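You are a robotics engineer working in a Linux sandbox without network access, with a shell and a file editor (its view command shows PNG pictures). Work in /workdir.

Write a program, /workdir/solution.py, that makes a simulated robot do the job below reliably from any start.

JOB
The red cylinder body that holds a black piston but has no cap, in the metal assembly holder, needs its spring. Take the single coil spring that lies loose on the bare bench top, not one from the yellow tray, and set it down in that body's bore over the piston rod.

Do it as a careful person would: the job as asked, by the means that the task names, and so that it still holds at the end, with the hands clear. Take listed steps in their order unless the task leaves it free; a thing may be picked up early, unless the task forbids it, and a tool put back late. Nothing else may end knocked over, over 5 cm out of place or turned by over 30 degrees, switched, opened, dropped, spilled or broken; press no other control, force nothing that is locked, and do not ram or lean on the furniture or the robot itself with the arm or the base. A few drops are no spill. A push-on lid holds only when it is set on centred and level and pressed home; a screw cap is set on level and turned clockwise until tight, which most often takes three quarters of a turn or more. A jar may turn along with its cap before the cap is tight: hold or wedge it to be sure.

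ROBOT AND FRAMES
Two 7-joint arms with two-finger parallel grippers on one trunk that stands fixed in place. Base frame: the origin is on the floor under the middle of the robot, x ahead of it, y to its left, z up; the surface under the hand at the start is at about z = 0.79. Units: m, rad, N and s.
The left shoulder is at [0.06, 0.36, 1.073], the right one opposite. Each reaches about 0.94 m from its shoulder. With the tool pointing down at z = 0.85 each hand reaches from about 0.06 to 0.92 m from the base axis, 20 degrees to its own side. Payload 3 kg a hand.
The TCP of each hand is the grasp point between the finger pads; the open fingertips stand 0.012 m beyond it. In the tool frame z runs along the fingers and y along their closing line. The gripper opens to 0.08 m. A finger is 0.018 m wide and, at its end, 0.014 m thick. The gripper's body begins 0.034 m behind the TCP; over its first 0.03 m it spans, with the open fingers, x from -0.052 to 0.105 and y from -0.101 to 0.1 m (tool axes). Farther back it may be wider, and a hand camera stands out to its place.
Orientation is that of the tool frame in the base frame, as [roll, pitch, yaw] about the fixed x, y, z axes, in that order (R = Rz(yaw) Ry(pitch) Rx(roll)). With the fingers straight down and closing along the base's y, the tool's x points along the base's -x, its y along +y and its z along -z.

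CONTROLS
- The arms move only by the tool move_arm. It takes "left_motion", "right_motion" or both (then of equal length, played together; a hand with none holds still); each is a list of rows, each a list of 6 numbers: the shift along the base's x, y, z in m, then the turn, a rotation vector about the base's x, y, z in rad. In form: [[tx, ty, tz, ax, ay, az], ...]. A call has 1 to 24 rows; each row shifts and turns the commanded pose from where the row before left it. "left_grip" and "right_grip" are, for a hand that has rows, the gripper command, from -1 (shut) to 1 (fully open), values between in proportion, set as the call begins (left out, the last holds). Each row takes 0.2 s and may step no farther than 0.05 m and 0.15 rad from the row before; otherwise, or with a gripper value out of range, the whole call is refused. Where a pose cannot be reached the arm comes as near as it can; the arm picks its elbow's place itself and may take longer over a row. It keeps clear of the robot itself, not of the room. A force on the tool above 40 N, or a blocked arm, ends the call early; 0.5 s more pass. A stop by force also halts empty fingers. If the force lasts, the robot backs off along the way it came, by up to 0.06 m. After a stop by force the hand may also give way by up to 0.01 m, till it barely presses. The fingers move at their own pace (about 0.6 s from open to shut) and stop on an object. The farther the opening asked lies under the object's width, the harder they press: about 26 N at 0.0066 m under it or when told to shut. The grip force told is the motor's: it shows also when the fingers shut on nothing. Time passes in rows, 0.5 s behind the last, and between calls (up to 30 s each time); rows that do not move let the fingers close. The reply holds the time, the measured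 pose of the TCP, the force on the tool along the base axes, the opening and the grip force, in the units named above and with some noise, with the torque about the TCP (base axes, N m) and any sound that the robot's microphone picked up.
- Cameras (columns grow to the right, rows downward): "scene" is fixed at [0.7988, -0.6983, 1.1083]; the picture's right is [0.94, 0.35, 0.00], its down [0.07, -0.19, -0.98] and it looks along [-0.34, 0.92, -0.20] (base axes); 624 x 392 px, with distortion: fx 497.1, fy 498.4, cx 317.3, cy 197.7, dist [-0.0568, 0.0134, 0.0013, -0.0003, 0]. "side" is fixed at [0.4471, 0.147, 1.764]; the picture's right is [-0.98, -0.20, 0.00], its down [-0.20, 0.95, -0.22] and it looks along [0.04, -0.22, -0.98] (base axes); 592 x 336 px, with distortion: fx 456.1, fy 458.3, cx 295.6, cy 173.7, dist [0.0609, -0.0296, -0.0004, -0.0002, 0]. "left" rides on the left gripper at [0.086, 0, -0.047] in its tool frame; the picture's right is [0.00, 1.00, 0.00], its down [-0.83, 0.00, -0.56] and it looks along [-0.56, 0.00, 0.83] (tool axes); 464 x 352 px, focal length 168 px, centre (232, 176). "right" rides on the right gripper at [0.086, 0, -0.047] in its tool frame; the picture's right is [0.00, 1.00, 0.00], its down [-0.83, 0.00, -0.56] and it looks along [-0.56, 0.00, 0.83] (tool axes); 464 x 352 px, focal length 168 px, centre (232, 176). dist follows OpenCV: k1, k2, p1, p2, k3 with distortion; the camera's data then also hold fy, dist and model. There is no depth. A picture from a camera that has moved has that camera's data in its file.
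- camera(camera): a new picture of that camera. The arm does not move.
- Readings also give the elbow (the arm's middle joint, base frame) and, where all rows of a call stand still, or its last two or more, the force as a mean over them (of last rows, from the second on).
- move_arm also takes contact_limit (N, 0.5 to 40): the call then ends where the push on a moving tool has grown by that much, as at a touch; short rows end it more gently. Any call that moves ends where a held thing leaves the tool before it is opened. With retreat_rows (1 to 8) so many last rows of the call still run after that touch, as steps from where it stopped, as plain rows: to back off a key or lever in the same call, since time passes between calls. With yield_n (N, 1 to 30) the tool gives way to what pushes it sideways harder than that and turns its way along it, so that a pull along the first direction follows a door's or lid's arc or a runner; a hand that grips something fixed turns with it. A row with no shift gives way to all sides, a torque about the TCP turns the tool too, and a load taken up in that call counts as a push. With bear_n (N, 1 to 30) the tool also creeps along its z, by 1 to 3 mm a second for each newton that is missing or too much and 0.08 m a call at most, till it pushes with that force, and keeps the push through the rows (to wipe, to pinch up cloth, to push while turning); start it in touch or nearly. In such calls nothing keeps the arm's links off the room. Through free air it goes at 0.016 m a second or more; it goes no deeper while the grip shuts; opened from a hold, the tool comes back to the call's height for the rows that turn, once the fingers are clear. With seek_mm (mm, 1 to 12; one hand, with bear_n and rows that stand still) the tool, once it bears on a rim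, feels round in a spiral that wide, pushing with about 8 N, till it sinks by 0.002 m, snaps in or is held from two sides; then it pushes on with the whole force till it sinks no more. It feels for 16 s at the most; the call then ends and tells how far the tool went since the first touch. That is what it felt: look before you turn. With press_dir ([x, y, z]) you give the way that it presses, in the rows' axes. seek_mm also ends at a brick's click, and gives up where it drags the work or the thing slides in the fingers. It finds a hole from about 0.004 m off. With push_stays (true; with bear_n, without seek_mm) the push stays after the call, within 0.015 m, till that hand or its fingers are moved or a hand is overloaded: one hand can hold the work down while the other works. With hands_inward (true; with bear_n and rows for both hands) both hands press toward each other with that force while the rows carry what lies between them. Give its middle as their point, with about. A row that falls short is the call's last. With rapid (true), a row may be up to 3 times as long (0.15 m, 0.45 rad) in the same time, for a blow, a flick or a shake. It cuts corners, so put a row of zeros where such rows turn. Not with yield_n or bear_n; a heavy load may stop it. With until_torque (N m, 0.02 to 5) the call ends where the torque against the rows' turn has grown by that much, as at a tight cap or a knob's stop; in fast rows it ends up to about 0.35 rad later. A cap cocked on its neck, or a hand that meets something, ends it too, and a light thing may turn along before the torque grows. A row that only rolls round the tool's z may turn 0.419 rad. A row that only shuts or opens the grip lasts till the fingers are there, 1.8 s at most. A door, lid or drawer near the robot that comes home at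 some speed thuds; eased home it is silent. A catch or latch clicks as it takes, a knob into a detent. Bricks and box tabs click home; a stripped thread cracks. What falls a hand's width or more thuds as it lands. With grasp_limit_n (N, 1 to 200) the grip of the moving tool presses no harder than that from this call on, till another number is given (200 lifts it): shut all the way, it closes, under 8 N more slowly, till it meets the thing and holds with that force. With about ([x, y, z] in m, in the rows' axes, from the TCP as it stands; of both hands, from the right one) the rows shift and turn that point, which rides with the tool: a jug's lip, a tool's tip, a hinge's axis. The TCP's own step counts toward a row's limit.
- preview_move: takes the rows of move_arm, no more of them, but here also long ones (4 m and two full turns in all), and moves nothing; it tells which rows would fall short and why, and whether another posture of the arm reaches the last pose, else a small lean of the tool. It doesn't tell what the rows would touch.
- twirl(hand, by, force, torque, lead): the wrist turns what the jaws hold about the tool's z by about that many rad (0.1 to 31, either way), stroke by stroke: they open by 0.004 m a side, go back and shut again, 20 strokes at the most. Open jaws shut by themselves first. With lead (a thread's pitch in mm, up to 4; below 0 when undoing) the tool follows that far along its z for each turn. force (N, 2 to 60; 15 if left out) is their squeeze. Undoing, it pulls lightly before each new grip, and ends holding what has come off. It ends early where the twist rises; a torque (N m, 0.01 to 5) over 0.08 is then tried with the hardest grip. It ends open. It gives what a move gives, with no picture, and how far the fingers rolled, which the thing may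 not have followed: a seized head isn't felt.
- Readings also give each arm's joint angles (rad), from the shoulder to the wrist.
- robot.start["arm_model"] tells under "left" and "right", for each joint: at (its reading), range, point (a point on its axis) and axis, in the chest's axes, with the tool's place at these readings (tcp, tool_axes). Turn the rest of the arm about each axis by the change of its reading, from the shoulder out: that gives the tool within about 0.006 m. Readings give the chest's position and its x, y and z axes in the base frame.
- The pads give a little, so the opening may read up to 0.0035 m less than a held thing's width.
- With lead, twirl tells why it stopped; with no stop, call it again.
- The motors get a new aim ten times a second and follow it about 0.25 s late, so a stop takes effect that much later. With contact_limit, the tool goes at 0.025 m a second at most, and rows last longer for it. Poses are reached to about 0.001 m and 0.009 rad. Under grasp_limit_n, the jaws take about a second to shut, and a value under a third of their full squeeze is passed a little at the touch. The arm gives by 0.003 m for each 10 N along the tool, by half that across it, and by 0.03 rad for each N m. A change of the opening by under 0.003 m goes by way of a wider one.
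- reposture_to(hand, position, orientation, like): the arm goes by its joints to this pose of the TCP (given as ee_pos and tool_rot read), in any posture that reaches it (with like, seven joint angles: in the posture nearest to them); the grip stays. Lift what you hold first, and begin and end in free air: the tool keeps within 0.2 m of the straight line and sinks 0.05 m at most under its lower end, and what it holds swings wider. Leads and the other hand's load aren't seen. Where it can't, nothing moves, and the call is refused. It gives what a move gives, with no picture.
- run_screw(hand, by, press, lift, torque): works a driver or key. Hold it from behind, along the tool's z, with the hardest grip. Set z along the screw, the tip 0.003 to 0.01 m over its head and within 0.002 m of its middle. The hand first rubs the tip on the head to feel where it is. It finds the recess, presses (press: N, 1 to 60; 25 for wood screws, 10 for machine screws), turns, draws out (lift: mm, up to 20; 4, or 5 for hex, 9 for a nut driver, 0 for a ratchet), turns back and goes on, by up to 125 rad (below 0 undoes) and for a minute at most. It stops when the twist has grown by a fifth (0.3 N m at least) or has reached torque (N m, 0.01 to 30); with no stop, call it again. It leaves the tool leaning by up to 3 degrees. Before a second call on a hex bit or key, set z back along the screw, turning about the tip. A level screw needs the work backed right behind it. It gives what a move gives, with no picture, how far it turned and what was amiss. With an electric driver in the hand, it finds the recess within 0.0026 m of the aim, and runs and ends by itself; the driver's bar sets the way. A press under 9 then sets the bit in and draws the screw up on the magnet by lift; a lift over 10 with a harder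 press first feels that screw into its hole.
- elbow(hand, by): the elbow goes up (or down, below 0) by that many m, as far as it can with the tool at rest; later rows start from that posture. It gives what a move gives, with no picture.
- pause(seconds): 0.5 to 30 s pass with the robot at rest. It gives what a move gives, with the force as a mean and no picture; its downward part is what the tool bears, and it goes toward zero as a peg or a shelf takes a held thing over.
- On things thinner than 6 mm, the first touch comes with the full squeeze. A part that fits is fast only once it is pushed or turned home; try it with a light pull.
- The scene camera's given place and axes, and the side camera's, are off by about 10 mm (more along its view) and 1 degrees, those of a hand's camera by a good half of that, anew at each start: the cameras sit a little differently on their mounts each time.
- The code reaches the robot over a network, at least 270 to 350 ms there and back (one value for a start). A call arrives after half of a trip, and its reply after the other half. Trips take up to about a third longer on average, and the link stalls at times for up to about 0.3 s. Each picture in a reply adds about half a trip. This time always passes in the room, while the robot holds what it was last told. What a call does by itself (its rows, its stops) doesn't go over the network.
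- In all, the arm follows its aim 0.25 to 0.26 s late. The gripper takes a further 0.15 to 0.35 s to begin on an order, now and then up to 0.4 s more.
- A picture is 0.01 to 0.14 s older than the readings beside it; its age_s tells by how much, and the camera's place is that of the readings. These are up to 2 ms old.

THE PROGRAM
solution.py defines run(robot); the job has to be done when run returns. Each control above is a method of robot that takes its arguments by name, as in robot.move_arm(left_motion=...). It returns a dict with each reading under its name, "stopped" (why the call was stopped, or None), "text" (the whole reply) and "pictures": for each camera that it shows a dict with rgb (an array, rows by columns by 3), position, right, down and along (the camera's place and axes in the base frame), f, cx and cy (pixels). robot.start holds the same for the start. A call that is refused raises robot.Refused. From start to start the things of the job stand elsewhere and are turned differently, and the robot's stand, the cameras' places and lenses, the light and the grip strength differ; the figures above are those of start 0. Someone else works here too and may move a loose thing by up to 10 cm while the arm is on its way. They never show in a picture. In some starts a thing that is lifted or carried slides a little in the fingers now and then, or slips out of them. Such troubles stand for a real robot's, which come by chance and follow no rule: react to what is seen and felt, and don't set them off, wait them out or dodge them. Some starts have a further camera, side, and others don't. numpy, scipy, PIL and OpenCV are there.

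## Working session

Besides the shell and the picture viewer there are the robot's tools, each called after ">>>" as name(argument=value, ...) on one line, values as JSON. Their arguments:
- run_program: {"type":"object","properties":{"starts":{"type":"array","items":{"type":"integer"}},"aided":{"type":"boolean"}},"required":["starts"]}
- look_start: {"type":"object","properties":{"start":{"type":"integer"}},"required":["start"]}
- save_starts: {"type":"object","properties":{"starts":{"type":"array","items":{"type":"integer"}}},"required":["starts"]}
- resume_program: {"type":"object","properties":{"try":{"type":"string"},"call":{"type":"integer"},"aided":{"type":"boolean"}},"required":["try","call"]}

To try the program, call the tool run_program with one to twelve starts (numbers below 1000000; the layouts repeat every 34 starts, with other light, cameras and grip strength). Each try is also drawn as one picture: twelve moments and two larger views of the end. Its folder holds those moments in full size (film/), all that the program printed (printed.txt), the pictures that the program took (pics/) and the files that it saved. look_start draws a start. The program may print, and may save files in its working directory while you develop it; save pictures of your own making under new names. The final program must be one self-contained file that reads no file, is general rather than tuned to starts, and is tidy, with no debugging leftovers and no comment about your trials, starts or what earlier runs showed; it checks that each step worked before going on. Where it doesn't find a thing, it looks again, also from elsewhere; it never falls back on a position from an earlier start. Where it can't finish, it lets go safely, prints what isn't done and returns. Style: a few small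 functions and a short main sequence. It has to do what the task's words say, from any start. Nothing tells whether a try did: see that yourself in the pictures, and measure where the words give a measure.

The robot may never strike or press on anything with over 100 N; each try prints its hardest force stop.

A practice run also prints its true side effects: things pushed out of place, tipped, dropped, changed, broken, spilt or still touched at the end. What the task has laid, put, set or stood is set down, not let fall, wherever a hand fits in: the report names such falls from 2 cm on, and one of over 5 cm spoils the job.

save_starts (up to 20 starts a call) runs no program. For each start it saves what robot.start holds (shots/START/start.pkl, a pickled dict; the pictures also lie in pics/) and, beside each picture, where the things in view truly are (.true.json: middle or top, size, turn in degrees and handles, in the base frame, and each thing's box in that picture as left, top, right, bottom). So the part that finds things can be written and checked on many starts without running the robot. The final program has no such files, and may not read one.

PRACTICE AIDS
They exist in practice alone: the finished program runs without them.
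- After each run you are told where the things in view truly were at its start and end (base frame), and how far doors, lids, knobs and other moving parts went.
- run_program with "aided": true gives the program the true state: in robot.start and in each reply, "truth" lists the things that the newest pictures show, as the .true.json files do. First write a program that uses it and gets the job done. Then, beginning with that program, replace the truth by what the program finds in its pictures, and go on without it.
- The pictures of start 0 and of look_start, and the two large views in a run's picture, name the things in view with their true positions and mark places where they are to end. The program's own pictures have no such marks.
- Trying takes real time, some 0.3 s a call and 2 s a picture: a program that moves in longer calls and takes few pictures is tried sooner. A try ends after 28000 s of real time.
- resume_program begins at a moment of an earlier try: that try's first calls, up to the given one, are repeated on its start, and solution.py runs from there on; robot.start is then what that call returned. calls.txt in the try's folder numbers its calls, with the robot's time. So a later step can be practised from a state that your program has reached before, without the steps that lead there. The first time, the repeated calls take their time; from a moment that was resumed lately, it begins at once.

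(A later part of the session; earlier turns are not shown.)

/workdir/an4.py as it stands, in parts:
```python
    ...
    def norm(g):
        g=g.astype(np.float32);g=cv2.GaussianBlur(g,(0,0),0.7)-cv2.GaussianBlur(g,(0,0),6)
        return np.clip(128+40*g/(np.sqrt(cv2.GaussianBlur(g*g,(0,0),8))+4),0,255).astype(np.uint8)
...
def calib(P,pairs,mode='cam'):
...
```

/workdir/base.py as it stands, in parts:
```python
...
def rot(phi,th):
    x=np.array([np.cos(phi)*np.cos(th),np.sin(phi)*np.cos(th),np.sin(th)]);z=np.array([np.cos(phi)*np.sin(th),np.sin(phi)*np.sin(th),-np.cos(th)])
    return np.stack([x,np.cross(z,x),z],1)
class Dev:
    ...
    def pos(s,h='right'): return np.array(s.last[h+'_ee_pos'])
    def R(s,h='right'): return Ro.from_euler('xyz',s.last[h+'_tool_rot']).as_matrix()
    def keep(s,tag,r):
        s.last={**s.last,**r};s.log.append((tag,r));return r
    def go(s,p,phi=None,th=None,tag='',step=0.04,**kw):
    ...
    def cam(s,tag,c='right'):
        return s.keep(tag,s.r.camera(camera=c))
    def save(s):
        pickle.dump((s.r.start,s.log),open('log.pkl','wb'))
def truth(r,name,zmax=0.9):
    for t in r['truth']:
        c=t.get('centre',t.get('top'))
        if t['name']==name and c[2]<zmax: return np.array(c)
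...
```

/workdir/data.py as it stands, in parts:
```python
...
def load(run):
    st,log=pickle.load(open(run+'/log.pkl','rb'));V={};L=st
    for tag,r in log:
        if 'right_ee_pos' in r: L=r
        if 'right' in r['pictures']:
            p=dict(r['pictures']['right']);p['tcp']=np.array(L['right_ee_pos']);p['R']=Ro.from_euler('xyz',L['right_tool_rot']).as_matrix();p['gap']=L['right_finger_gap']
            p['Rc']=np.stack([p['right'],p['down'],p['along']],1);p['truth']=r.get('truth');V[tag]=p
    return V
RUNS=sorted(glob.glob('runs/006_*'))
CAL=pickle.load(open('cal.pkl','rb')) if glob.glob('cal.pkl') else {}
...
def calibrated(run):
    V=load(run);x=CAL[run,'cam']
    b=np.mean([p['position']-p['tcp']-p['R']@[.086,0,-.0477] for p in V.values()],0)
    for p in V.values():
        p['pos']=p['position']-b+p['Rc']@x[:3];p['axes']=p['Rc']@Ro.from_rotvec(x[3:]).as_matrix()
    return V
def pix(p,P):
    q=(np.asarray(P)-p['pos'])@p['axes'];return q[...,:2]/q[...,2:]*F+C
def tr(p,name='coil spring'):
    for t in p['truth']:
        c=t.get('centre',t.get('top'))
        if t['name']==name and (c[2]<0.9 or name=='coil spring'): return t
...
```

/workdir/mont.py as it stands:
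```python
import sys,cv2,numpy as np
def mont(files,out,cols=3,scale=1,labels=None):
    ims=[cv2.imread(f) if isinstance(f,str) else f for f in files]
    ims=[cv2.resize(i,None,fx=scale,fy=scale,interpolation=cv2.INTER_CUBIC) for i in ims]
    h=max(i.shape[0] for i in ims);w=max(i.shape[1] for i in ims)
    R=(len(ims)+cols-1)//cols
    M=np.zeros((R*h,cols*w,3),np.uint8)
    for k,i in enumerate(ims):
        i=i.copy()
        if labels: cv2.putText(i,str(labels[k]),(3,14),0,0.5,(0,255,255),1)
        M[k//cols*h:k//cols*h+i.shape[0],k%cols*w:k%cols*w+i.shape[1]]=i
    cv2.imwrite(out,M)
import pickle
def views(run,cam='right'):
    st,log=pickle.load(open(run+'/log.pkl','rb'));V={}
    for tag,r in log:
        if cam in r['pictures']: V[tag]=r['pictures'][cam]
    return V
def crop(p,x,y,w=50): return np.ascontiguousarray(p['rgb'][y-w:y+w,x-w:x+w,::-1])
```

View /workdir/v/a.png

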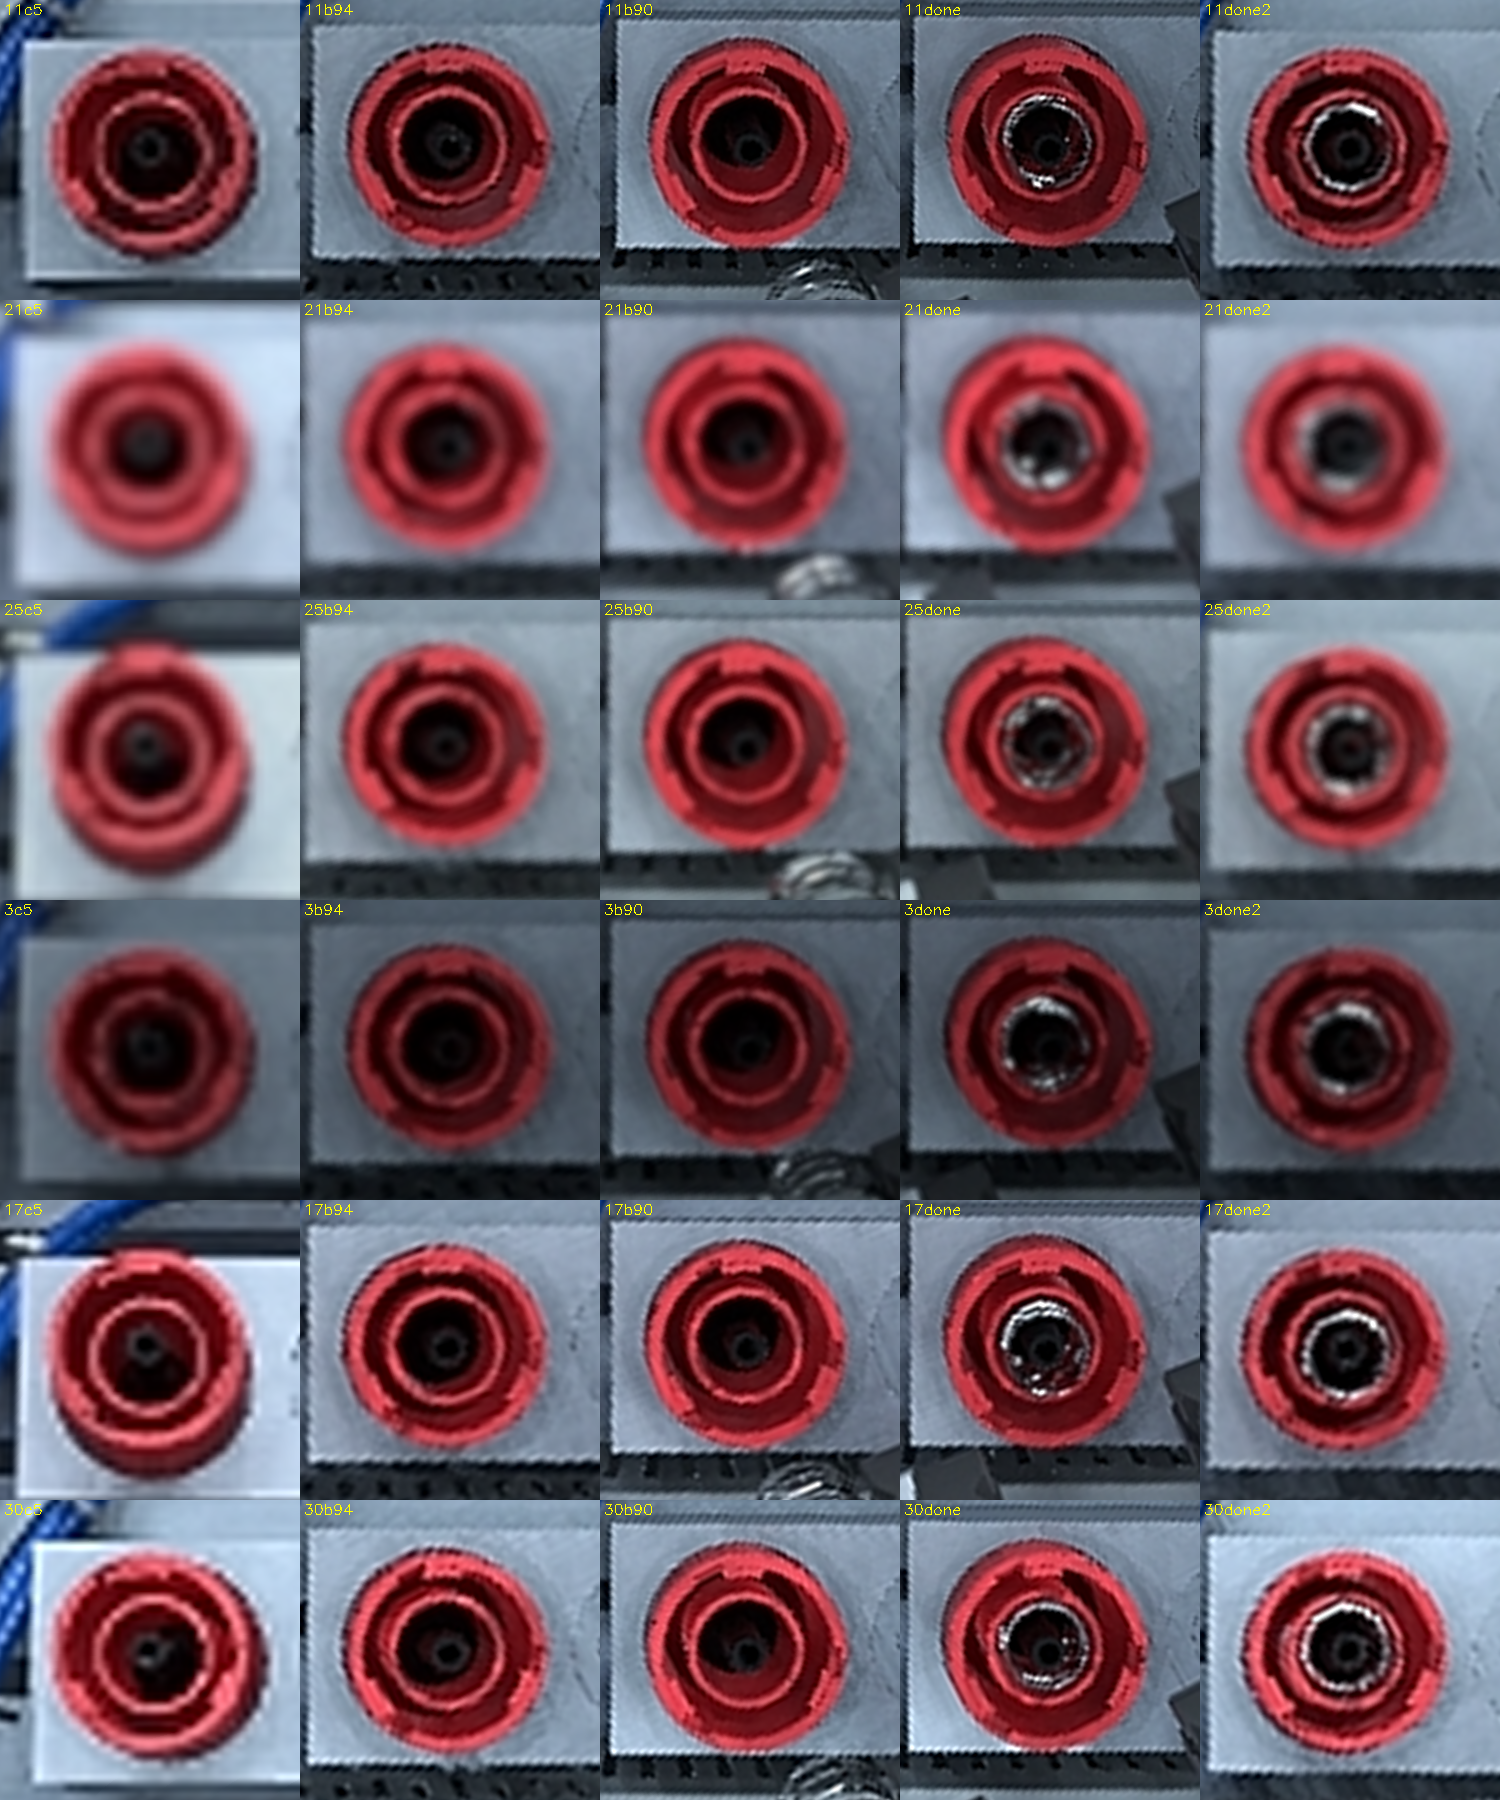

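```bash
cd /workdir; cat > t2.py <<'E'
from data import *
from mont import mont
ims=[];lab=[]
for s in (11,21,25,3,17,31):
    V=calibrated(f'runs/006_start{s}')
    ks=['c6','s95',[k for k in V if k[:3]=='s86'][-1],[k for k in V if k[:3]=='s83'][-1],'s81','g','h85']
    for k in ks:
        p=V[k];t=tr(p)
        if t is None: ims.append(np.zeros((240,240,3),np.uint8));lab.append('');continue
        c=pix(p,t['centre']).round().astype(int)
        im=cv2.getRectSubPix(p['rgb'],(48,48),tuple(map(float,c)))
        ims.append(cv2.resize(im[...,::-1],None,fx=5,fy=5,interpolation=cv2.INTER_CUBIC));lab.append(f'{s}{k}')
mont(ims,'v/a.png',7,1,lab)
for s in (17,20):
    V=calibrated(f'runs/006_start{s}')
    for k in ('s81','g','h85','h94','b94','b90','b87','in'):
        p=V[k];t=tr(p);x=p['R'][:,0]*[1,1,0];x/=np.linalg.norm(x);H=np.stack([x,np.cross([0,0,1],x),[0,0,1]],1)
        print(s,k,np.round(H.T@(t['centre']-p['tcp'])*1000,1),t['tilt'],p['gap'])
E
python t2.py
```

```text
17 s81 [ -1.    1.  -14.4] 0 0.0361
17 g [ -1.5  -0.2 -13.4] 0 0.0165
17 h85 [ -1.3  -0.7 -13.7] 1 0.0165
17 h94 [ -0.9   0.4 -16.3] 1 0.0163
17 b94 [ -1.8   0.8 -17.1] 3 0.0163
17 b90 [ -2.3  -0.3 -16.4] 3 0.0163
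17 b87 [ -1.4  -0.4 -17.5] 2 0.0163
17 in [ -1.9   0.3 -18. ] 2 0.0163
20 s81 [ -0.2  -0.7 -15.7] 0 0.0357
20 g [ -0.4   0.4 -14.7] 0 0.0162
20 h85 [ -0.5  -0.3 -14.9] 0 0.0162
20 h94 [ -0.4   0.7 -15.5] 1 0.0162
20 b94 [ -0.1   0.  -16.6] 1 0.0162
20 b90 [ -1.1  -0.6 -16.5] 1 0.0162
20 b87 [ -1.2   0.1 -15.7] 1 0.0162
20 in [ -1.2   0.7 -15.8] 1 0.0162
```

View /workdir/v/a.png

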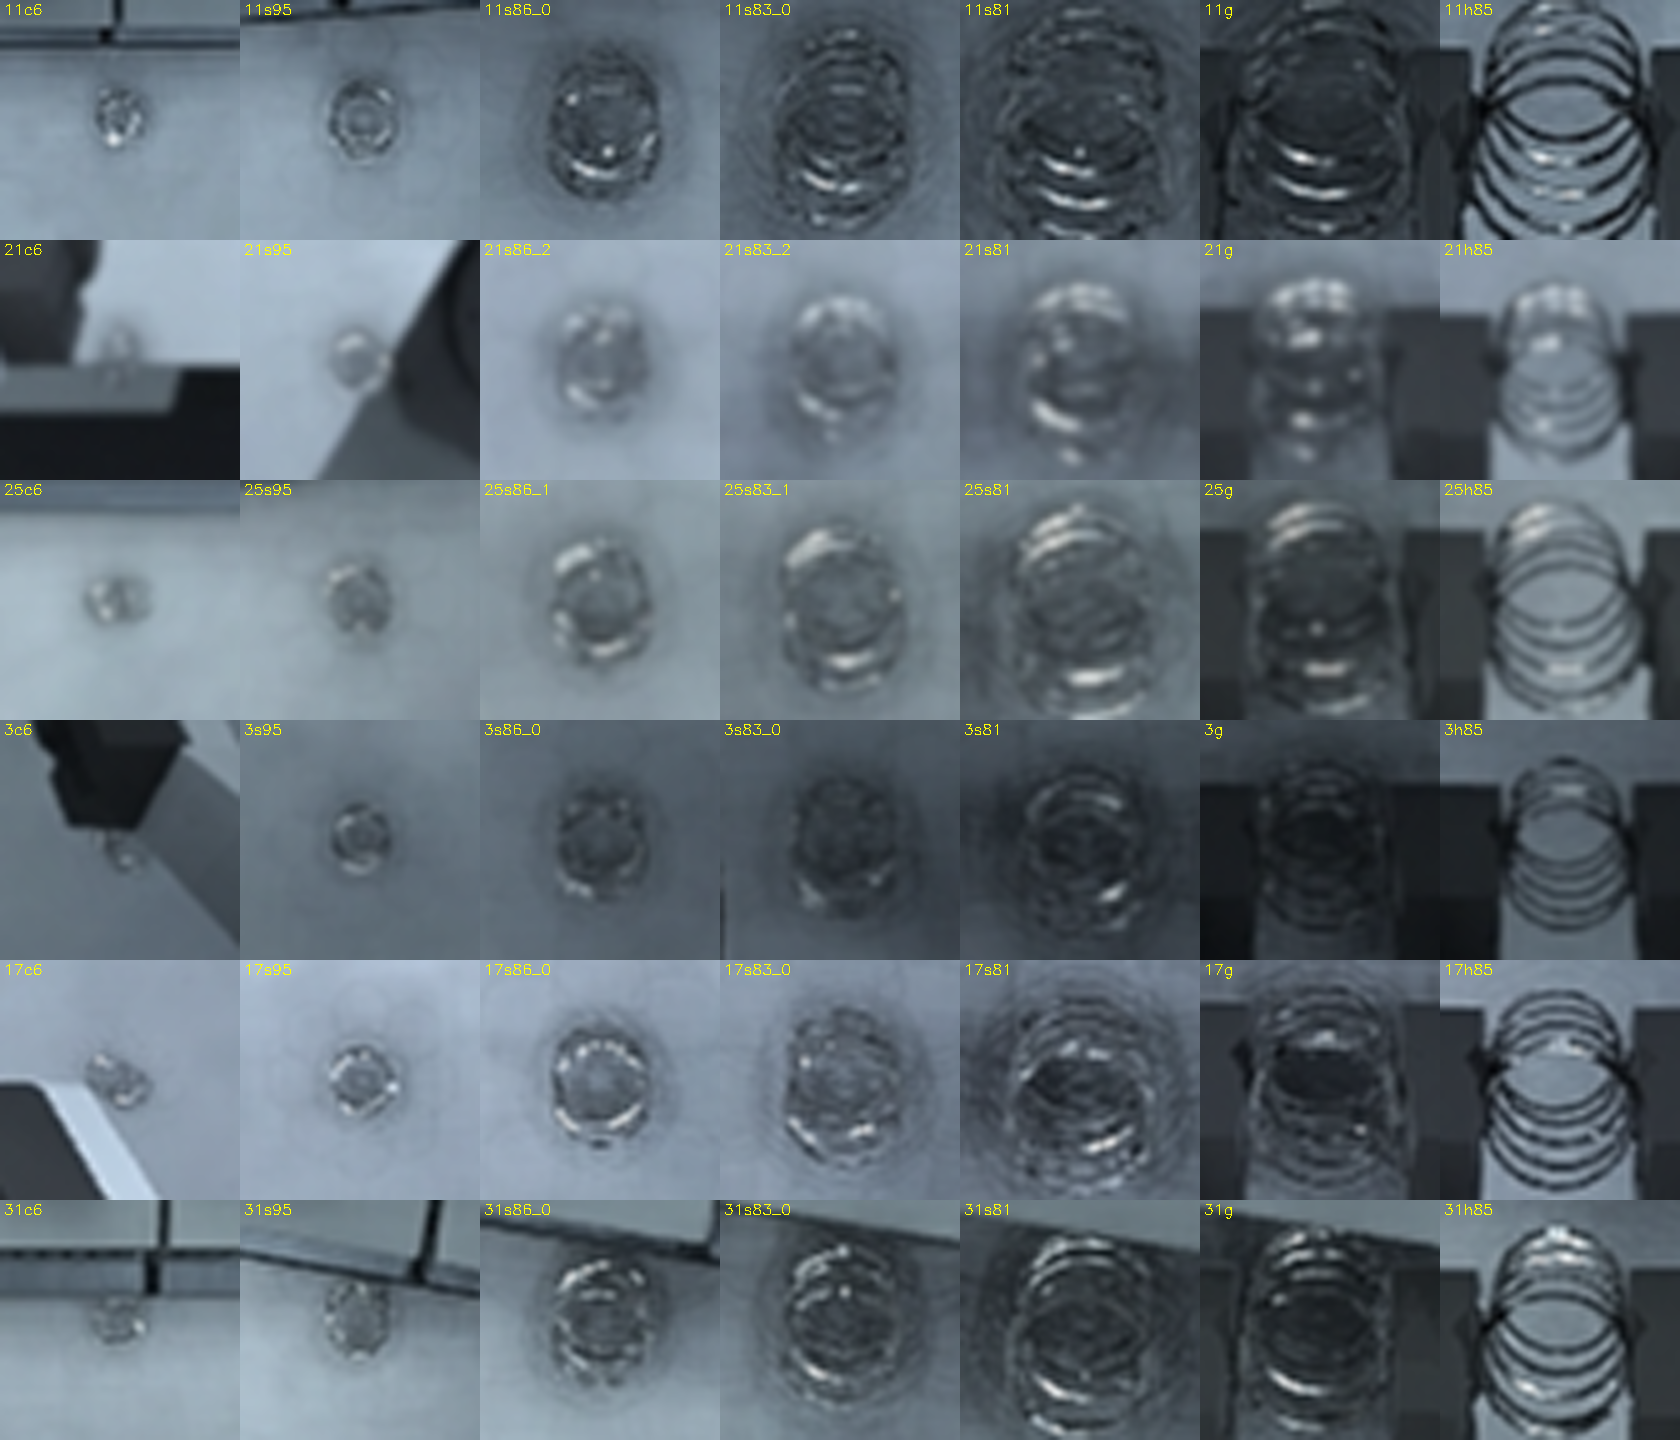

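```bash
cd /workdir; cat > t3.py <<'E'
from data import *
for run in RUNS:
    V=load(run);P=[V[f'c{k}'] for k in range(7)]
    A=np.vstack([np.c_[p['R'],np.eye(3)] for p in P]);y=np.concatenate([p['position']-p['tcp'] for p in P])
    x=np.linalg.lstsq(A,y,rcond=None)[0]
    P=list(V.values());A=np.vstack([np.c_[p['R'],np.eye(3)] for p in P]);y=np.concatenate([p['position']-p['tcp'] for p in P]);x2=np.linalg.lstsq(A,y,rcond=None)[0]
    print(run[-7:],np.round(x*1000,1),np.round(x2*1000,1),np.round((y-A@x2).std()*1000,2),P[0]['f'],P[0]['cx'],np.round(CAL[run,'cam'][:3]*1000,1), np.round(Ro.from_matrix(P[0]['R'].T@P[0]['Rc']).as_euler('xyz',degrees=True),2))
import pickle
for s in range(34):
    st=pickle.load(open(f'shots/{s}/start.pkl','rb'));p=st['pictures']['right'];R=Ro.from_euler('xyz',st['right_tool_rot']).as_matrix()
    print(s,np.round(st['right_ee_pos'],2),np.round(st['left_ee_pos'],2),np.round(st['right_tool_rot'],2),np.round(R.T@(np.array(p['position'])-st['right_ee_pos'])*1000,1),round(p['f'],1),p['rgb'].shape,p.get('dist'))
E
python t3.py
```

```text
start11 [ 85.7   0.2 -47.5   0.7  -1.2  -0. ] [ 85.8   0.  -47.5   0.7  -1.1   0. ] 0.32 168.5 232.0 [ 2.7 -0.6 17.9] [-34.23   0.14  90.02]
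start17 [ 85.9   0.1 -47.7   1.2  -1.4  -0.1] [ 86.    0.  -47.7   1.1  -1.3   0. ] 0.31 168.5 232.0 [-2.6  2.6  0.4] [-34.22   0.21  89.84]
_start2 [ 86.    0.3 -47.8   0.1   1.6  -0.2] [ 86.1   0.3 -47.8   0.1   1.6  -0.2] 0.25 168.5 232.0 [-3.  -3.  14.3] [-34.3    0.11  89.92]
start20 [ 86.   -0.1 -48.3  -0.8   1.2  -0.7] [ 86.   -0.1 -48.   -0.7   1.3  -0.5] 0.32 168.5 232.0 [ 4.1 -3.3 -2.6] [-34.01  -0.05  90.09]
start21 [ 85.9   0.1 -47.4  -1.2   0.5   0.2] [ 85.8  -0.  -47.4  -1.2   0.5   0.2] 0.27 168.5 232.0 [ -5.2  -7.3 -13. ] [-34.29  -0.02  89.95]
start25 [ 86.    0.2 -48.   -0.1  -1.5  -0.5] [ 86.    0.2 -47.9   0.   -1.3  -0.3] 0.31 168.5 232.0 [-6.5  1.1  5.2] [-34.29   0.22  89.95]
start27 [ 85.8  -0.1 -47.8  -1.3   0.4  -0.3] [ 85.9   0.1 -47.5  -1.    0.5  -0.1] 0.36 168.5 232.0 [ 1.7 -1.5 -5. ] [-34.21   0.04  89.98]
_start3 [ 86.4  -0.1 -48.6   1.2   0.5  -1.2] [ 86.5  -0.1 -48.5   1.2   0.7  -1. ] 0.35 168.5 232.0 [ -2.8   0.2 -13.6] [-34.26   0.13  90.09]
start30 [ 85.8   0.3 -47.5  -0.5   1.    0.2] [ 85.8   0.1 -47.6  -0.6   1.    0.2] 0.27 168.5 232.0 [-0.9 -2.6  4.2] [-34.15   0.1   90.07]
start31 [ 85.6   0.1 -47.2   1.6  -0.6   0.6] [ 85.6   0.  -47.2   1.6  -0.6   0.5] 0.26 168.5 232.0 [ 4.1 -3.8  0.8] [-34.27   0.12  89.97]
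0 [ 0.49 -0.21  1.05] [0.57 0.26 1.09] [-3.14  0.   -3.14] [ 85.9  -1.4 -47.5] 168.5 (352, 464, 3) None
1 [ 0.5  -0.25  1.08] [0.5  0.13 1.11] [ 3.14  0.   -3.14] [ 85.8  -1.8 -47.6] 168.5 (352, 464, 3) None
2 [ 0.49 -0.26  1.05] [0.59 0.18 1.04] [-3.14  0.    3.14] [ 85.3   1.7 -47.6] 168.5 (352, 464, 3) None
3 [ 0.42 -0.33  1.12] [0.66 0.03 1.04] [-3.14  0.   -3.14] [ 84.2   0.6 -47.4] 168.5 (352, 464, 3) None
4 [ 0.48 -0.32  1.07] [0.53 0.09 1.03] [-3.14  0.   -3.14] [ 87.3  -0.1 -47.6] 168.5 (352, 464, 3) None
5 [ 0.55 -0.2   1.1 ] [0.58 0.24 1.1 ] [-3.14  0.    3.14] [ 87.3   0.4 -47.7] 168.5 (352, 464, 3) None
6 [ 0.59 -0.22  1.07] [0.54 0.2  1.11] [ 3.14  0.   -3.14] [ 85.4  -1.2 -47.7] 168.5 (352, 464, 3) None
7 [ 0.46 -0.28  1.05] [0.57 0.18 1.03] [ 3.14  0.   -3.14] [ 85.3   1.  -47.2] 168.5 (352, 464, 3) None
8 [ 0.58 -0.22  1.07] [0.59 0.19 1.13] [-3.14  0.    3.14] [ 85.1   1.5 -47.6] 168.5 (352, 464, 3) None
9 [ 0.58 -0.35  1.1 ] [0.53 0.17 1.05] [3.14 0.   3.14] [ 86.4   1.3 -47.9] 168.5 (352, 464, 3) None
10 [ 0.45 -0.28  1.07] [0.69 0.13 1.08] [-3.14  0.   -3.14] [ 84.3   0.3 -47.7] 168.5 (352, 464, 3) None
11 [ 0.56 -0.38  1.1 ] [0.5  0.15 1.09] [-3.14  0.    3.14] [ 85.   -1.  -47.3] 168.5 (352, 464, 3) None
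12 [ 0.47 -0.31  1.08] [0.49 0.19 1.13] [-3.14  0.    3.14] [ 86.7   0.8 -47.6] 168.5 (352, 464, 3) None
13 [ 0.49 -0.21  1.08] [0.53 0.25 1.13] [-3.14  0.    3.14] [ 87.1  -0.1 -47.9] 168.5 (352, 464, 3) None
14 [ 0.46 -0.22  1.14] [0.51 0.23 1.11] [ 3.14  0.   -3.14] [ 86.7  -1.  -47.4] 168.5 (352, 464, 3) None
15 [ 0.57 -0.27  1.11] [0.55 0.22 1.1 ] [ 3.14  0.   -3.14] [ 86.5  -0.7 -47.5] 168.5 (352, 464, 3) None
16 [ 0.59 -0.33  1.04] [0.61 0.25 1.06] [-3.14  0.    3.14] [ 84.9   1.2 -47.4] 168.5 (352, 464, 3) None
17 [ 0.55 -0.42  1.07] [0.41 0.04 1.08] [3.14 0.   3.14] [ 84.7  -1.2 -47.9] 168.5 (352, 464, 3) None
18 [ 0.49 -0.2   1.03] [0.49 0.17 1.1 ] [-3.14  0.   -3.14] [ 86.7  -1.3 -47.7] 168.5 (352, 464, 3) None
19 [ 0.48 -0.27  1.05] [0.55 0.15 1.08] [-3.14  0.    3.14] [ 86.7   1.2 -47.9] 168.5 (352, 464, 3) None
20 [ 0.58 -0.13  1.09] [0.56 0.34 1.13] [3.14 0.   3.14] [ 86.3   1.2 -47.6] 168.5 (352, 464, 3) None
21 [ 0.55 -0.18  1.13] [0.52 0.18 1.1 ] [-3.14  0.   -3.14] [ 87.1   0.6 -47.8] 168.5 (352, 464, 3) None
22 [ 0.49 -0.16  1.06] [0.53 0.21 1.06] [3.14 0.   3.14] [ 85.5   1.7 -47.8] 168.5 (352, 464, 3) None
23 [ 0.53 -0.26  1.07] [0.55 0.24 1.09] [-3.14  0.    3.14] [ 85.4   1.3 -47.6] 168.5 (352, 464, 3) None
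24 [ 0.5  -0.24  1.07] [0.5  0.16 1.11] [ 3.14  0.   -3.14] [ 84.7   1.2 -47.7] 168.5 (352, 464, 3) None
25 [ 0.48 -0.4   1.07] [0.41 0.05 1.11] [-3.14  0.    3.14] [ 85.7  -1.5 -47.8] 168.5 (352, 464, 3) None
26 [ 0.62 -0.28  1.13] [0.64 0.24 1.03] [-3.14  0.   -3.14] [ 84.4  -0.5 -47.7] 168.5 (352, 464, 3) None
27 [ 0.53 -0.22  1.05] [0.47 0.22 1.13] [ 3.14  0.   -3.14] [ 87.    0.5 -47.7] 168.5 (352, 464, 3) None
28 [ 0.6  -0.3   1.07] [0.59 0.28 1.06] [ 3.14  0.   -3.14] [ 86.3   1.3 -47.7] 168.5 (352, 464, 3) None
29 [ 0.45 -0.3   1.04] [0.58 0.18 1.09] [3.14 0.   3.14] [ 86.5  -0.6 -47.6] 168.5 (352, 464, 3) None
30 [ 0.64 -0.25  1.14] [0.49 0.17 1.13] [3.14 0.   3.14] [ 86.6   0.8 -48. ] 168.5 (352, 464, 3) None
31 [ 0.55 -0.28  1.07] [0.67 0.16 1.03] [ 3.14  0.   -3.14] [ 84.4  -0.6 -47.4] 168.5 (352, 464, 3) None
32 [ 0.6  -0.33  1.12] [0.58 0.16 1.07] [-3.14  0.    3.14] [ 87.1   0.1 -47.3] 168.5 (352, 464, 3) None
33 [ 0.54 -0.2   1.09] [0.48 0.29 1.14] [-3.14  0.   -3.14] [ 84.4  -0.6 -47.7] 168.5 (352, 464, 3) None
```

```bash
cd /workdir; cat > ex6.py <<'E'
D=np.radians
def heading(sp,b):
    dx,dy=(sp-b)[:2];best=None
    az=np.arctan2(sp[1]+.36,sp[0]-.06)
    for ph in D(np.arange(-150,71,5)):
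        w=sp[:2]-0.175*np.array([np.cos(ph),np.sin(ph)])
        bad=[0.33-np.hypot(w[0]-.06,w[1]+.36),0.2-w[0],(ph-az)*.1,dx+0.1*abs(np.sin(ph))+0.27,dy+0.1*abs(np.cos(ph))-0.31]
        c=sum(max(0,v) for v in bad)*100+abs(ph-D(10))*.3
        if best is None or c<best[0]: best=(c,ph)
    return 2*np.pi+best[1]
def over(d,c,h,ph,th,tag,**kw):
    p=np.array(c)+[0,0,h]-rot(ph,th)@[.086,0,-.0476]
    d.go(p,ph,th,tag,**kw);d.cam(tag)
    e=np.linalg.norm(d.pos()-p)
    if e>0.003: print(tag,'short',round(e,3))
def run(robot):
    d=Dev(robot)
    b=truth(robot.start,'holder body bore');b[2]=0.84
    def show(tag):
        t=[t for t in d.last['truth'] if t['name']=='coil spring']
        print(tag,[(a['centre'],a['tilt'],a['yaw']) for a in t],d.last['right_finger_gap'],d.last['clock'])
    def grip(g): d.keep('grip',robot.move_arm(right_motion=[[0]*6],right_grip=g,grasp_limit_n=20))
    def tops(pre,ph,hs=(.18,.13,.115)):
        for h in hs: over(d,truth(d.last,'coil spring'),h,ph,D(28),f'{pre}{round(h*100)}')
    try:
        dl=np.array([0.35,0.5,1.2])-d.pos('left')
        r=d.keep('l',robot.move_arm(left_motion=[[*map(float,dl/12),0,0,0]]*12))
        for k,(p,ph,th) in enumerate([((.55,-.15,1.1),180,15),((.55,-.12,1.1),225,40),((.58,-.12,1.08),270,10),((.6,-.12,1.08),315,40),((.62,-.1,1.06),360,10),((.67,-.08,1.04),360,28),((.5,-.08,1.06),360,28)]):
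            d.go(p,D(ph),D(th),'c');d.cam(f'c{k}')
        ph=2*np.pi+np.arctan2(b[1]+.36,b[0]-.06);u=np.array([np.cos(ph),np.sin(ph),0])
        over(d,b-.04*u,.19,ph,D(28),'B0');over(d,b,.135,ph,D(28),'B1');over(d,b+.04*u,.135,ph,D(28),'B2')
        d.go(d.pos()+[0,0,.05])
        over(d,b+[-.33,-.06,-.05],.27,D(360),D(10),'sv')
        th=D(28);sp=truth(d.last,'coil spring')
        tops('u',heading(sp,b))
        for k in range(4):
            sp=truth(d.last,'coil spring')
            over(d,sp,.115,heading(sp,b),th,f'u11_{k}',right_grip=-0.1)
            d.go([*sp[:2],0.835],None,th,'s');d.cam(f's83_{k}')
            if np.linalg.norm(sp-truth(d.last,'coil spring'))<=0.001: break
        d.go([*sp[:2],0.8125],step=0.008);grip(-1);d.cam('g');d.go([*sp[:2],0.85],step=0.01);d.cam('h85')
        w=np.array([b[0]-.41,-.05,0]);ph=D(270)
        d.go(d.pos()+[0,0,.04]);d.go(w+[0,0,.86],ph,th);d.go(w+[0,0,.8128],step=.008);grip(-.1);d.go(w+[0,0,.85],ph,D(42));d.cam('w');show('spot')
        sp=truth(d.last,'coil spring')
        d.go([*sp[:2],.808],step=.008);grip(-1);d.go(w+[0,0,.85]);d.go(w+[0,0,.85],ph,D(-20));d.go(w+[0,0,.8075],step=.008);d.cam('l0');show('tilted');grip(-.1)
        d.go(w+[0,0,.86],right_grip=1);d.cam('l1');show('laid')
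        d.go(w+[0,0,.9],D(300),th);tops('l',D(300));tops('m',D(270),(.13,));show('lying')
        d.go(d.pos()+[0,0,.05]);over(d,b+[-.33,-.06,-.05],.27,D(360),D(10),'svl')
        sp=truth(d.last,'coil spring');u=np.array([np.cos(ph),np.sin(ph),0]);p=sp+.004*u
        d.go([*p[:2],.87],ph,D(-20),right_grip=-.1);d.go([*p[:2],.8065],step=.008);grip(-1);d.cam('lg');show('gripped')
        d.go(w+[0,0,.85]);d.go(w+[0,0,.85],ph,D(42));d.go(w+[0,0,.816]);d.go(w+[0,0,.806],step=.002,contact_limit=2);print(d.pos());d.cam('lt');show('touch');grip(-.1)
        d.go(d.pos()+[0,0,.04]);d.cam('st');show('stood');d.go(w+[0,0,.9],D(300),th,right_grip=1);tops('v',D(300))
    finally: d.save()
E
cat base.py ex6.py > solution.py
```

```text
(no output)
```

>>> run_program(starts=[21,25,3], aided=true)

```text
start 21: the program ran to its end; ended at 117 s after 85 calls; force stops 0; side effects: none; picture: runs/008_start21/film.png
truly, at the start (base frame, m): coil spring middle [0.289, 0.033, 0.798], turned -70.0 degrees; holder body bore top [0.822, -0.045, 0.82], turned -90.0 degrees; wide-bore cylinder body middle [0.681, 0.318, 0.972], turned 10.0 degrees; workpiece pallet middle [0.735, 0.35, 0.947], turned -90.0 degrees; fallen cylinder cap middle [0.716, -0.112, 0.795], turned -70.0 degrees; wide-bore cylinder body middle [0.822, -0.045, 0.829], turned -75.0 degrees; wide piston middle [0.822, -0.045, 0.831], turned -90.0 degrees; spring shuttle middle [0.855, -0.264, 0.81], slid to 0.0 (shut 0.0, open 0.069)
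truly, at the end (base frame, m): coil spring middle [0.412, -0.048, 0.798], turned -160.0 degrees; holder body bore top [0.822, -0.045, 0.82], turned -90.0 degrees; fallen cylinder cap middle [0.716, -0.112, 0.795], turned -70.0 degrees; wide-bore cylinder body middle [0.822, -0.045, 0.829], turned -75.0 degrees; wide piston middle [0.822, -0.045, 0.831], turned -90.0 degrees; wide-bore cylinder body middle [0.681, 0.318, 0.972], turned 10.0 degrees
truly, parts that move: spring shuttle slides from 0 (shut) to 69 (open) mm: 0 at the start, 0 to 0 on the way, 0 at the end; right clamp knob turns from 0 (shut) to 90 (open) degrees: 0 at the start, 0 to 0 on the way, 0 at the end; left clamp knob turns from 0 (shut) to 90 (open) degrees: 0 at the start, 0 to 0 on the way, 0 at the end; cap pusher slides from 0 (shut) to 70 (open) mm: 0 at the start, 0 to 0 on the way, 0 at the end
sv short 0.005
spot [([0.411, -0.049, 0.798], 0, -157.0)] 0.0364 58.3
tilted [([0.412, -0.042, 0.803], 62, -169.0)] 0.0165 68.6
laid [([0.412, -0.046, 0.799], 90, 180.0)] 0.0803 72.3
lying [([0.412, -0.046, 0.799], 90, 180.0)] 0.0803 82.8
gripped [([0.413, -0.046, 0.799], 90, -180.0)] 0.0164 96.2
 stopped in row 6 (right hand): the force on the tool changed by as much as was asked; the commanded pose now lies on the row's line, as far along as the tool got
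[ 0.4114 -0.0493  0.8091]
touch [([0.411, -0.055, 0.802], 28, -161.0)] 0.0164 105.0
stood [([0.412, -0.048, 0.798], 0, -160.0)] 0.0363 108.0

start 25: the program ran to its end; ended at 117 s after 85 calls; force stops 0; side effects: none; picture: runs/008_start25/film.png
truly, at the start (base frame, m): coil spring middle [0.559, -0.329, 0.798], turned -112.0 degrees; holder body bore top [0.872, -0.045, 0.82], turned -90.0 degrees; cap feed button middle [0.64, -0.545, 0.84], slid to -0.0 (shut 0.0, open 0.004); spring feed button middle [0.64, -0.597, 0.84], slid to -0.0 (shut 0.0, open 0.004); belt switch middle [0.703, -0.545, 0.849], turned to 0.0 degrees (shut -50.0, open 50.0); test button middle [0.64, -0.649, 0.84], slid to -0.0 (shut 0.0, open 0.004); air valve middle [0.703, -0.609, 0.849], turned to 90.0 degrees (shut 0.0, open 90.0); reset button middle [0.64, -0.701, 0.84], slid to -0.0 (shut 0.0, open 0.004); main switch middle [0.703, -0.673, 0.849], turned to 90.0 degrees (shut 0.0, open 90.0); wide-bore cylinder body middle [0.731, 0.318, 0.972], turned 10.0 degrees
truly, at the end (base frame, m): coil spring middle [0.463, -0.046, 0.798], turned 170.0 degrees; holder body bore top [0.872, -0.045, 0.82], turned -90.0 degrees; fallen cylinder cap middle [0.766, -0.112, 0.795], turned -70.0 degrees; wide-bore cylinder body middle [0.872, -0.045, 0.829], turned -75.0 degrees; wide piston middle [0.873, -0.045, 0.831], turned -90.0 degrees
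truly, parts that move: cap feed button slides from 0 (shut) to 4 (open) mm: -0 at the start, -0 to -0 on the way, -0 at the end; spring feed button slides from 0 (shut) to 4 (open) mm: -0 at the start, -0 to -0 on the way, -0 at the end; belt switch turns from -50 (shut) to 50 (open) degrees: 0 at the start, 0 to 0 on the way, 0 at the end; test button slides from 0 (shut) to 4 (open) mm: -0 at the start, -0 to -0 on the way, -0 at the end; air valve turns from 0 (shut) to 90 (open) degrees: 90 at the start, 90 to 90 on the way, 90 at the end; reset button slides from 0 (shut) to 4 (open) mm: -0 at the start, -0 to -0 on the way, -0 at the end; main switch turns from 0 (shut) to 90 (open) degrees: 90 at the start, 90 to 90 on the way, 90 at the end; spring shuttle slides from 0 (shut) to 69 (open) mm: 0 at the start, 0 to 0 on the way, 0 at the end
B0 short 0.004
u18 short 0.003
u13 short 0.004
spot [([0.464, -0.048, 0.798], 0, 168.0)] 0.0354 60.2
tilted [([0.461, -0.04, 0.803], 62, 174.0)] 0.0163 71.5
laid [([0.461, -0.045, 0.799], 90, 179.0)] 0.0801 75.3
lying [([0.461, -0.045, 0.799], 90, 179.0)] 0.0801 85.0
gripped [([0.463, -0.044, 0.799], 88, 179.0)] 0.0166 99.6
 stopped in row 6 (right hand): the force on the tool changed by as much as was asked; the commanded pose now lies on the row's line, as far along as the tool got
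[ 0.4619 -0.0491  0.8086]
touch [([0.462, -0.052, 0.801], 26, 173.0)] 0.0166 107.0
stood [([0.463, -0.046, 0.798], 0, 170.0)] 0.0358 110.2

start 3: the program ran to its end; ended at 119 s after 85 calls; force stops 0; side effects: none; picture: runs/008_start3/film.png
truly, at the start (base frame, m): coil spring middle [0.304, -0.266, 0.798], turned -96.0 degrees; holder body bore top [0.772, -0.045, 0.82], turned -90.0 degrees; wide-bore cylinder body middle [0.772, -0.045, 0.829], turned -75.0 degrees; wide piston middle [0.773, -0.045, 0.831], turned -90.0 degrees; fallen cylinder cap middle [0.666, -0.112, 0.795], turned -70.0 degrees; wide-bore cylinder body middle [0.631, 0.318, 0.972], turned 10.0 degrees; workpiece pallet middle [0.684, 0.35, 0.947], turned -90.0 degrees; right clamp knob middle [0.87, 0.192, 0.805], turned to 0.0 degrees (shut 0.0, open 90.0); cap feed button middle [0.54, -0.545, 0.84], slid to -0.0 (shut 0.0, open 0.004); left clamp knob middle [0.863, 0.243, 0.805], turned to 0.0 degrees (shut 0.0, open 90.0); belt switch middle [0.603, -0.545, 0.849], turned to 0.0 degrees (shut -50.0, open 50.0); workpiece pallet middle [0.858, 0.35, 0.947], turned -90.0 degrees; spring shuttle middle [0.805, -0.264, 0.81], slid to 0.0 (shut 0.0, open 0.069); spring feed button middle [0.54, -0.597, 0.84], slid to -0.0 (shut 0.0, open 0.004); air valve middle [0.603, -0.609, 0.849], turned to 90.0 degrees (shut 0.0, open 90.0); test button middle [0.54, -0.649, 0.84], slid to -0.0 (shut 0.0, open 0.004)
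truly, at the end (base frame, m): coil spring middle [0.363, -0.047, 0.798], turned -102.0 degrees; holder body bore top [0.772, -0.045, 0.82], turned -90.0 degrees; fallen cylinder cap middle [0.666, -0.112, 0.795], turned -70.0 degrees; wide-bore cylinder body middle [0.631, 0.318, 0.972], turned 10.0 degrees; wide-bore cylinder body middle [0.772, -0.045, 0.829], turned -75.0 degrees; wide piston middle [0.773, -0.045, 0.831], turned -90.0 degrees; workpiece pallet middle [0.684, 0.35, 0.947], turned -90.0 degrees
truly, parts that move: right clamp knob turns from 0 (shut) to 90 (open) degrees: 0 at the start, 0 to 0 on the way, 0 at the end; cap feed button slides from 0 (shut) to 4 (open) mm: -0 at the start, -0 to -0 on the way, -0 at the end; left clamp knob turns from 0 (shut) to 90 (open) degrees: 0 at the start, 0 to 0 on the way, 0 at the end; belt switch turns from -50 (shut) to 50 (open) degrees: 0 at the start, 0 to 0 on the way, 0 at the end; spring shuttle slides from 0 (shut) to 69 (open) mm: 0 at the start, 0 to 0 on the way, 0 at the end; spring feed button slides from 0 (shut) to 4 (open) mm: -0 at the start, -0 to -0 on the way, -0 at the end; air valve turns from 0 (shut) to 90 (open) degrees: 90 at the start, 90 to 90 on the way, 90 at the end; test button slides from 0 (shut) to 4 (open) mm: -0 at the start, -0 to -0 on the way, -0 at the end
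sv short 0.004
u18 short 0.004
spot [([0.363, -0.048, 0.798], 0, -104.0)] 0.0355 60.5
tilted [([0.361, -0.042, 0.803], 62, -118.0)] 0.0165 71.1
laid [([0.361, -0.046, 0.799], 90, 179.0)] 0.0802 74.7
lying [([0.361, -0.046, 0.799], 90, 179.0)] 0.0802 84.9
gripped [([0.36, -0.046, 0.799], 90, -179.0)] 0.0166 99.6
 stopped in row 5 (right hand): the force on the tool changed by as much as was asked; the commanded pose now lies on the row's line, as far along as the tool got
[ 0.363  -0.0502  0.8074]
touch [([0.363, -0.054, 0.801], 28, -103.0)] 0.0166 107.4
stood [([0.363, -0.047, 0.798], 0, -102.0)] 0.0354 110.8
```

```bash
cd /workdir; cat > mkcal.py <<'E'
from an4 import *
import sys
out=pickle.load(open('cal.pkl','rb'))
for run in sorted(glob.glob('runs/*')):
    if (run,'cam') in out or int(run[5:8])<6: continue
    try: V=load(run);P=[V[f'c{k}'] for k in range(7)]
    except Exception as e: continue
    pairs=[(i,j) for i in range(7) for j in range(i+1,min(7,i+4))]
    x,e,n=calib(P,pairs,'cam');out[run,'cam']=x;print(run,np.round(x[:3]*1000,2),np.round(np.degrees(x[3:]),2),round(e,3),sum(n))
pickle.dump(out,open('cal.pkl','wb'))
E
python mkcal.py; cat > t2.py <<'E'
from data import *
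from mont import mont
ims=[];lab=[]
for s in (21,25,3):
    V=calibrated(f'runs/008_start{s}')
    for k in ['sv','u18','u13','u12','v18','v13','v12','svl','l18','l13','l12','m13','l1','lt']:
        p=V[k];t=tr(p)
        if t is None: ims.append(np.zeros((240,240,3),np.uint8));lab.append('');continue
        c=pix(p,t['centre'])
        im=cv2.getRectSubPix(p['rgb'],(48,48),tuple(map(float,c)))
        ims.append(cv2.resize(im[...,::-1],None,fx=5,fy=5,interpolation=cv2.INTER_CUBIC));lab.append(f'{s}{k}')
mont(ims,'v/a.png',7,1,lab)
E
python t2.py
```

```text
runs/007_start2 [-2.87 -2.78 14.35] [-0.31  0.01  0.02] 0.146 1060
runs/007_start31 [ 4.31 -4.65  1.88] [-0.36 -0.03  0.14] 0.133 1103
runs/008_start21 [ -5.15  -7.01 -12.67] [-0.48 -0.15  0.19] 0.171 1170
runs/008_start25 [-6.41  1.17  4.89] [ 0.02  0.24 -0.18] 0.153 1138
runs/008_start3 [ -2.63   0.36 -12.95] [-0.08 -0.3   0.16] 0.149 1229
```

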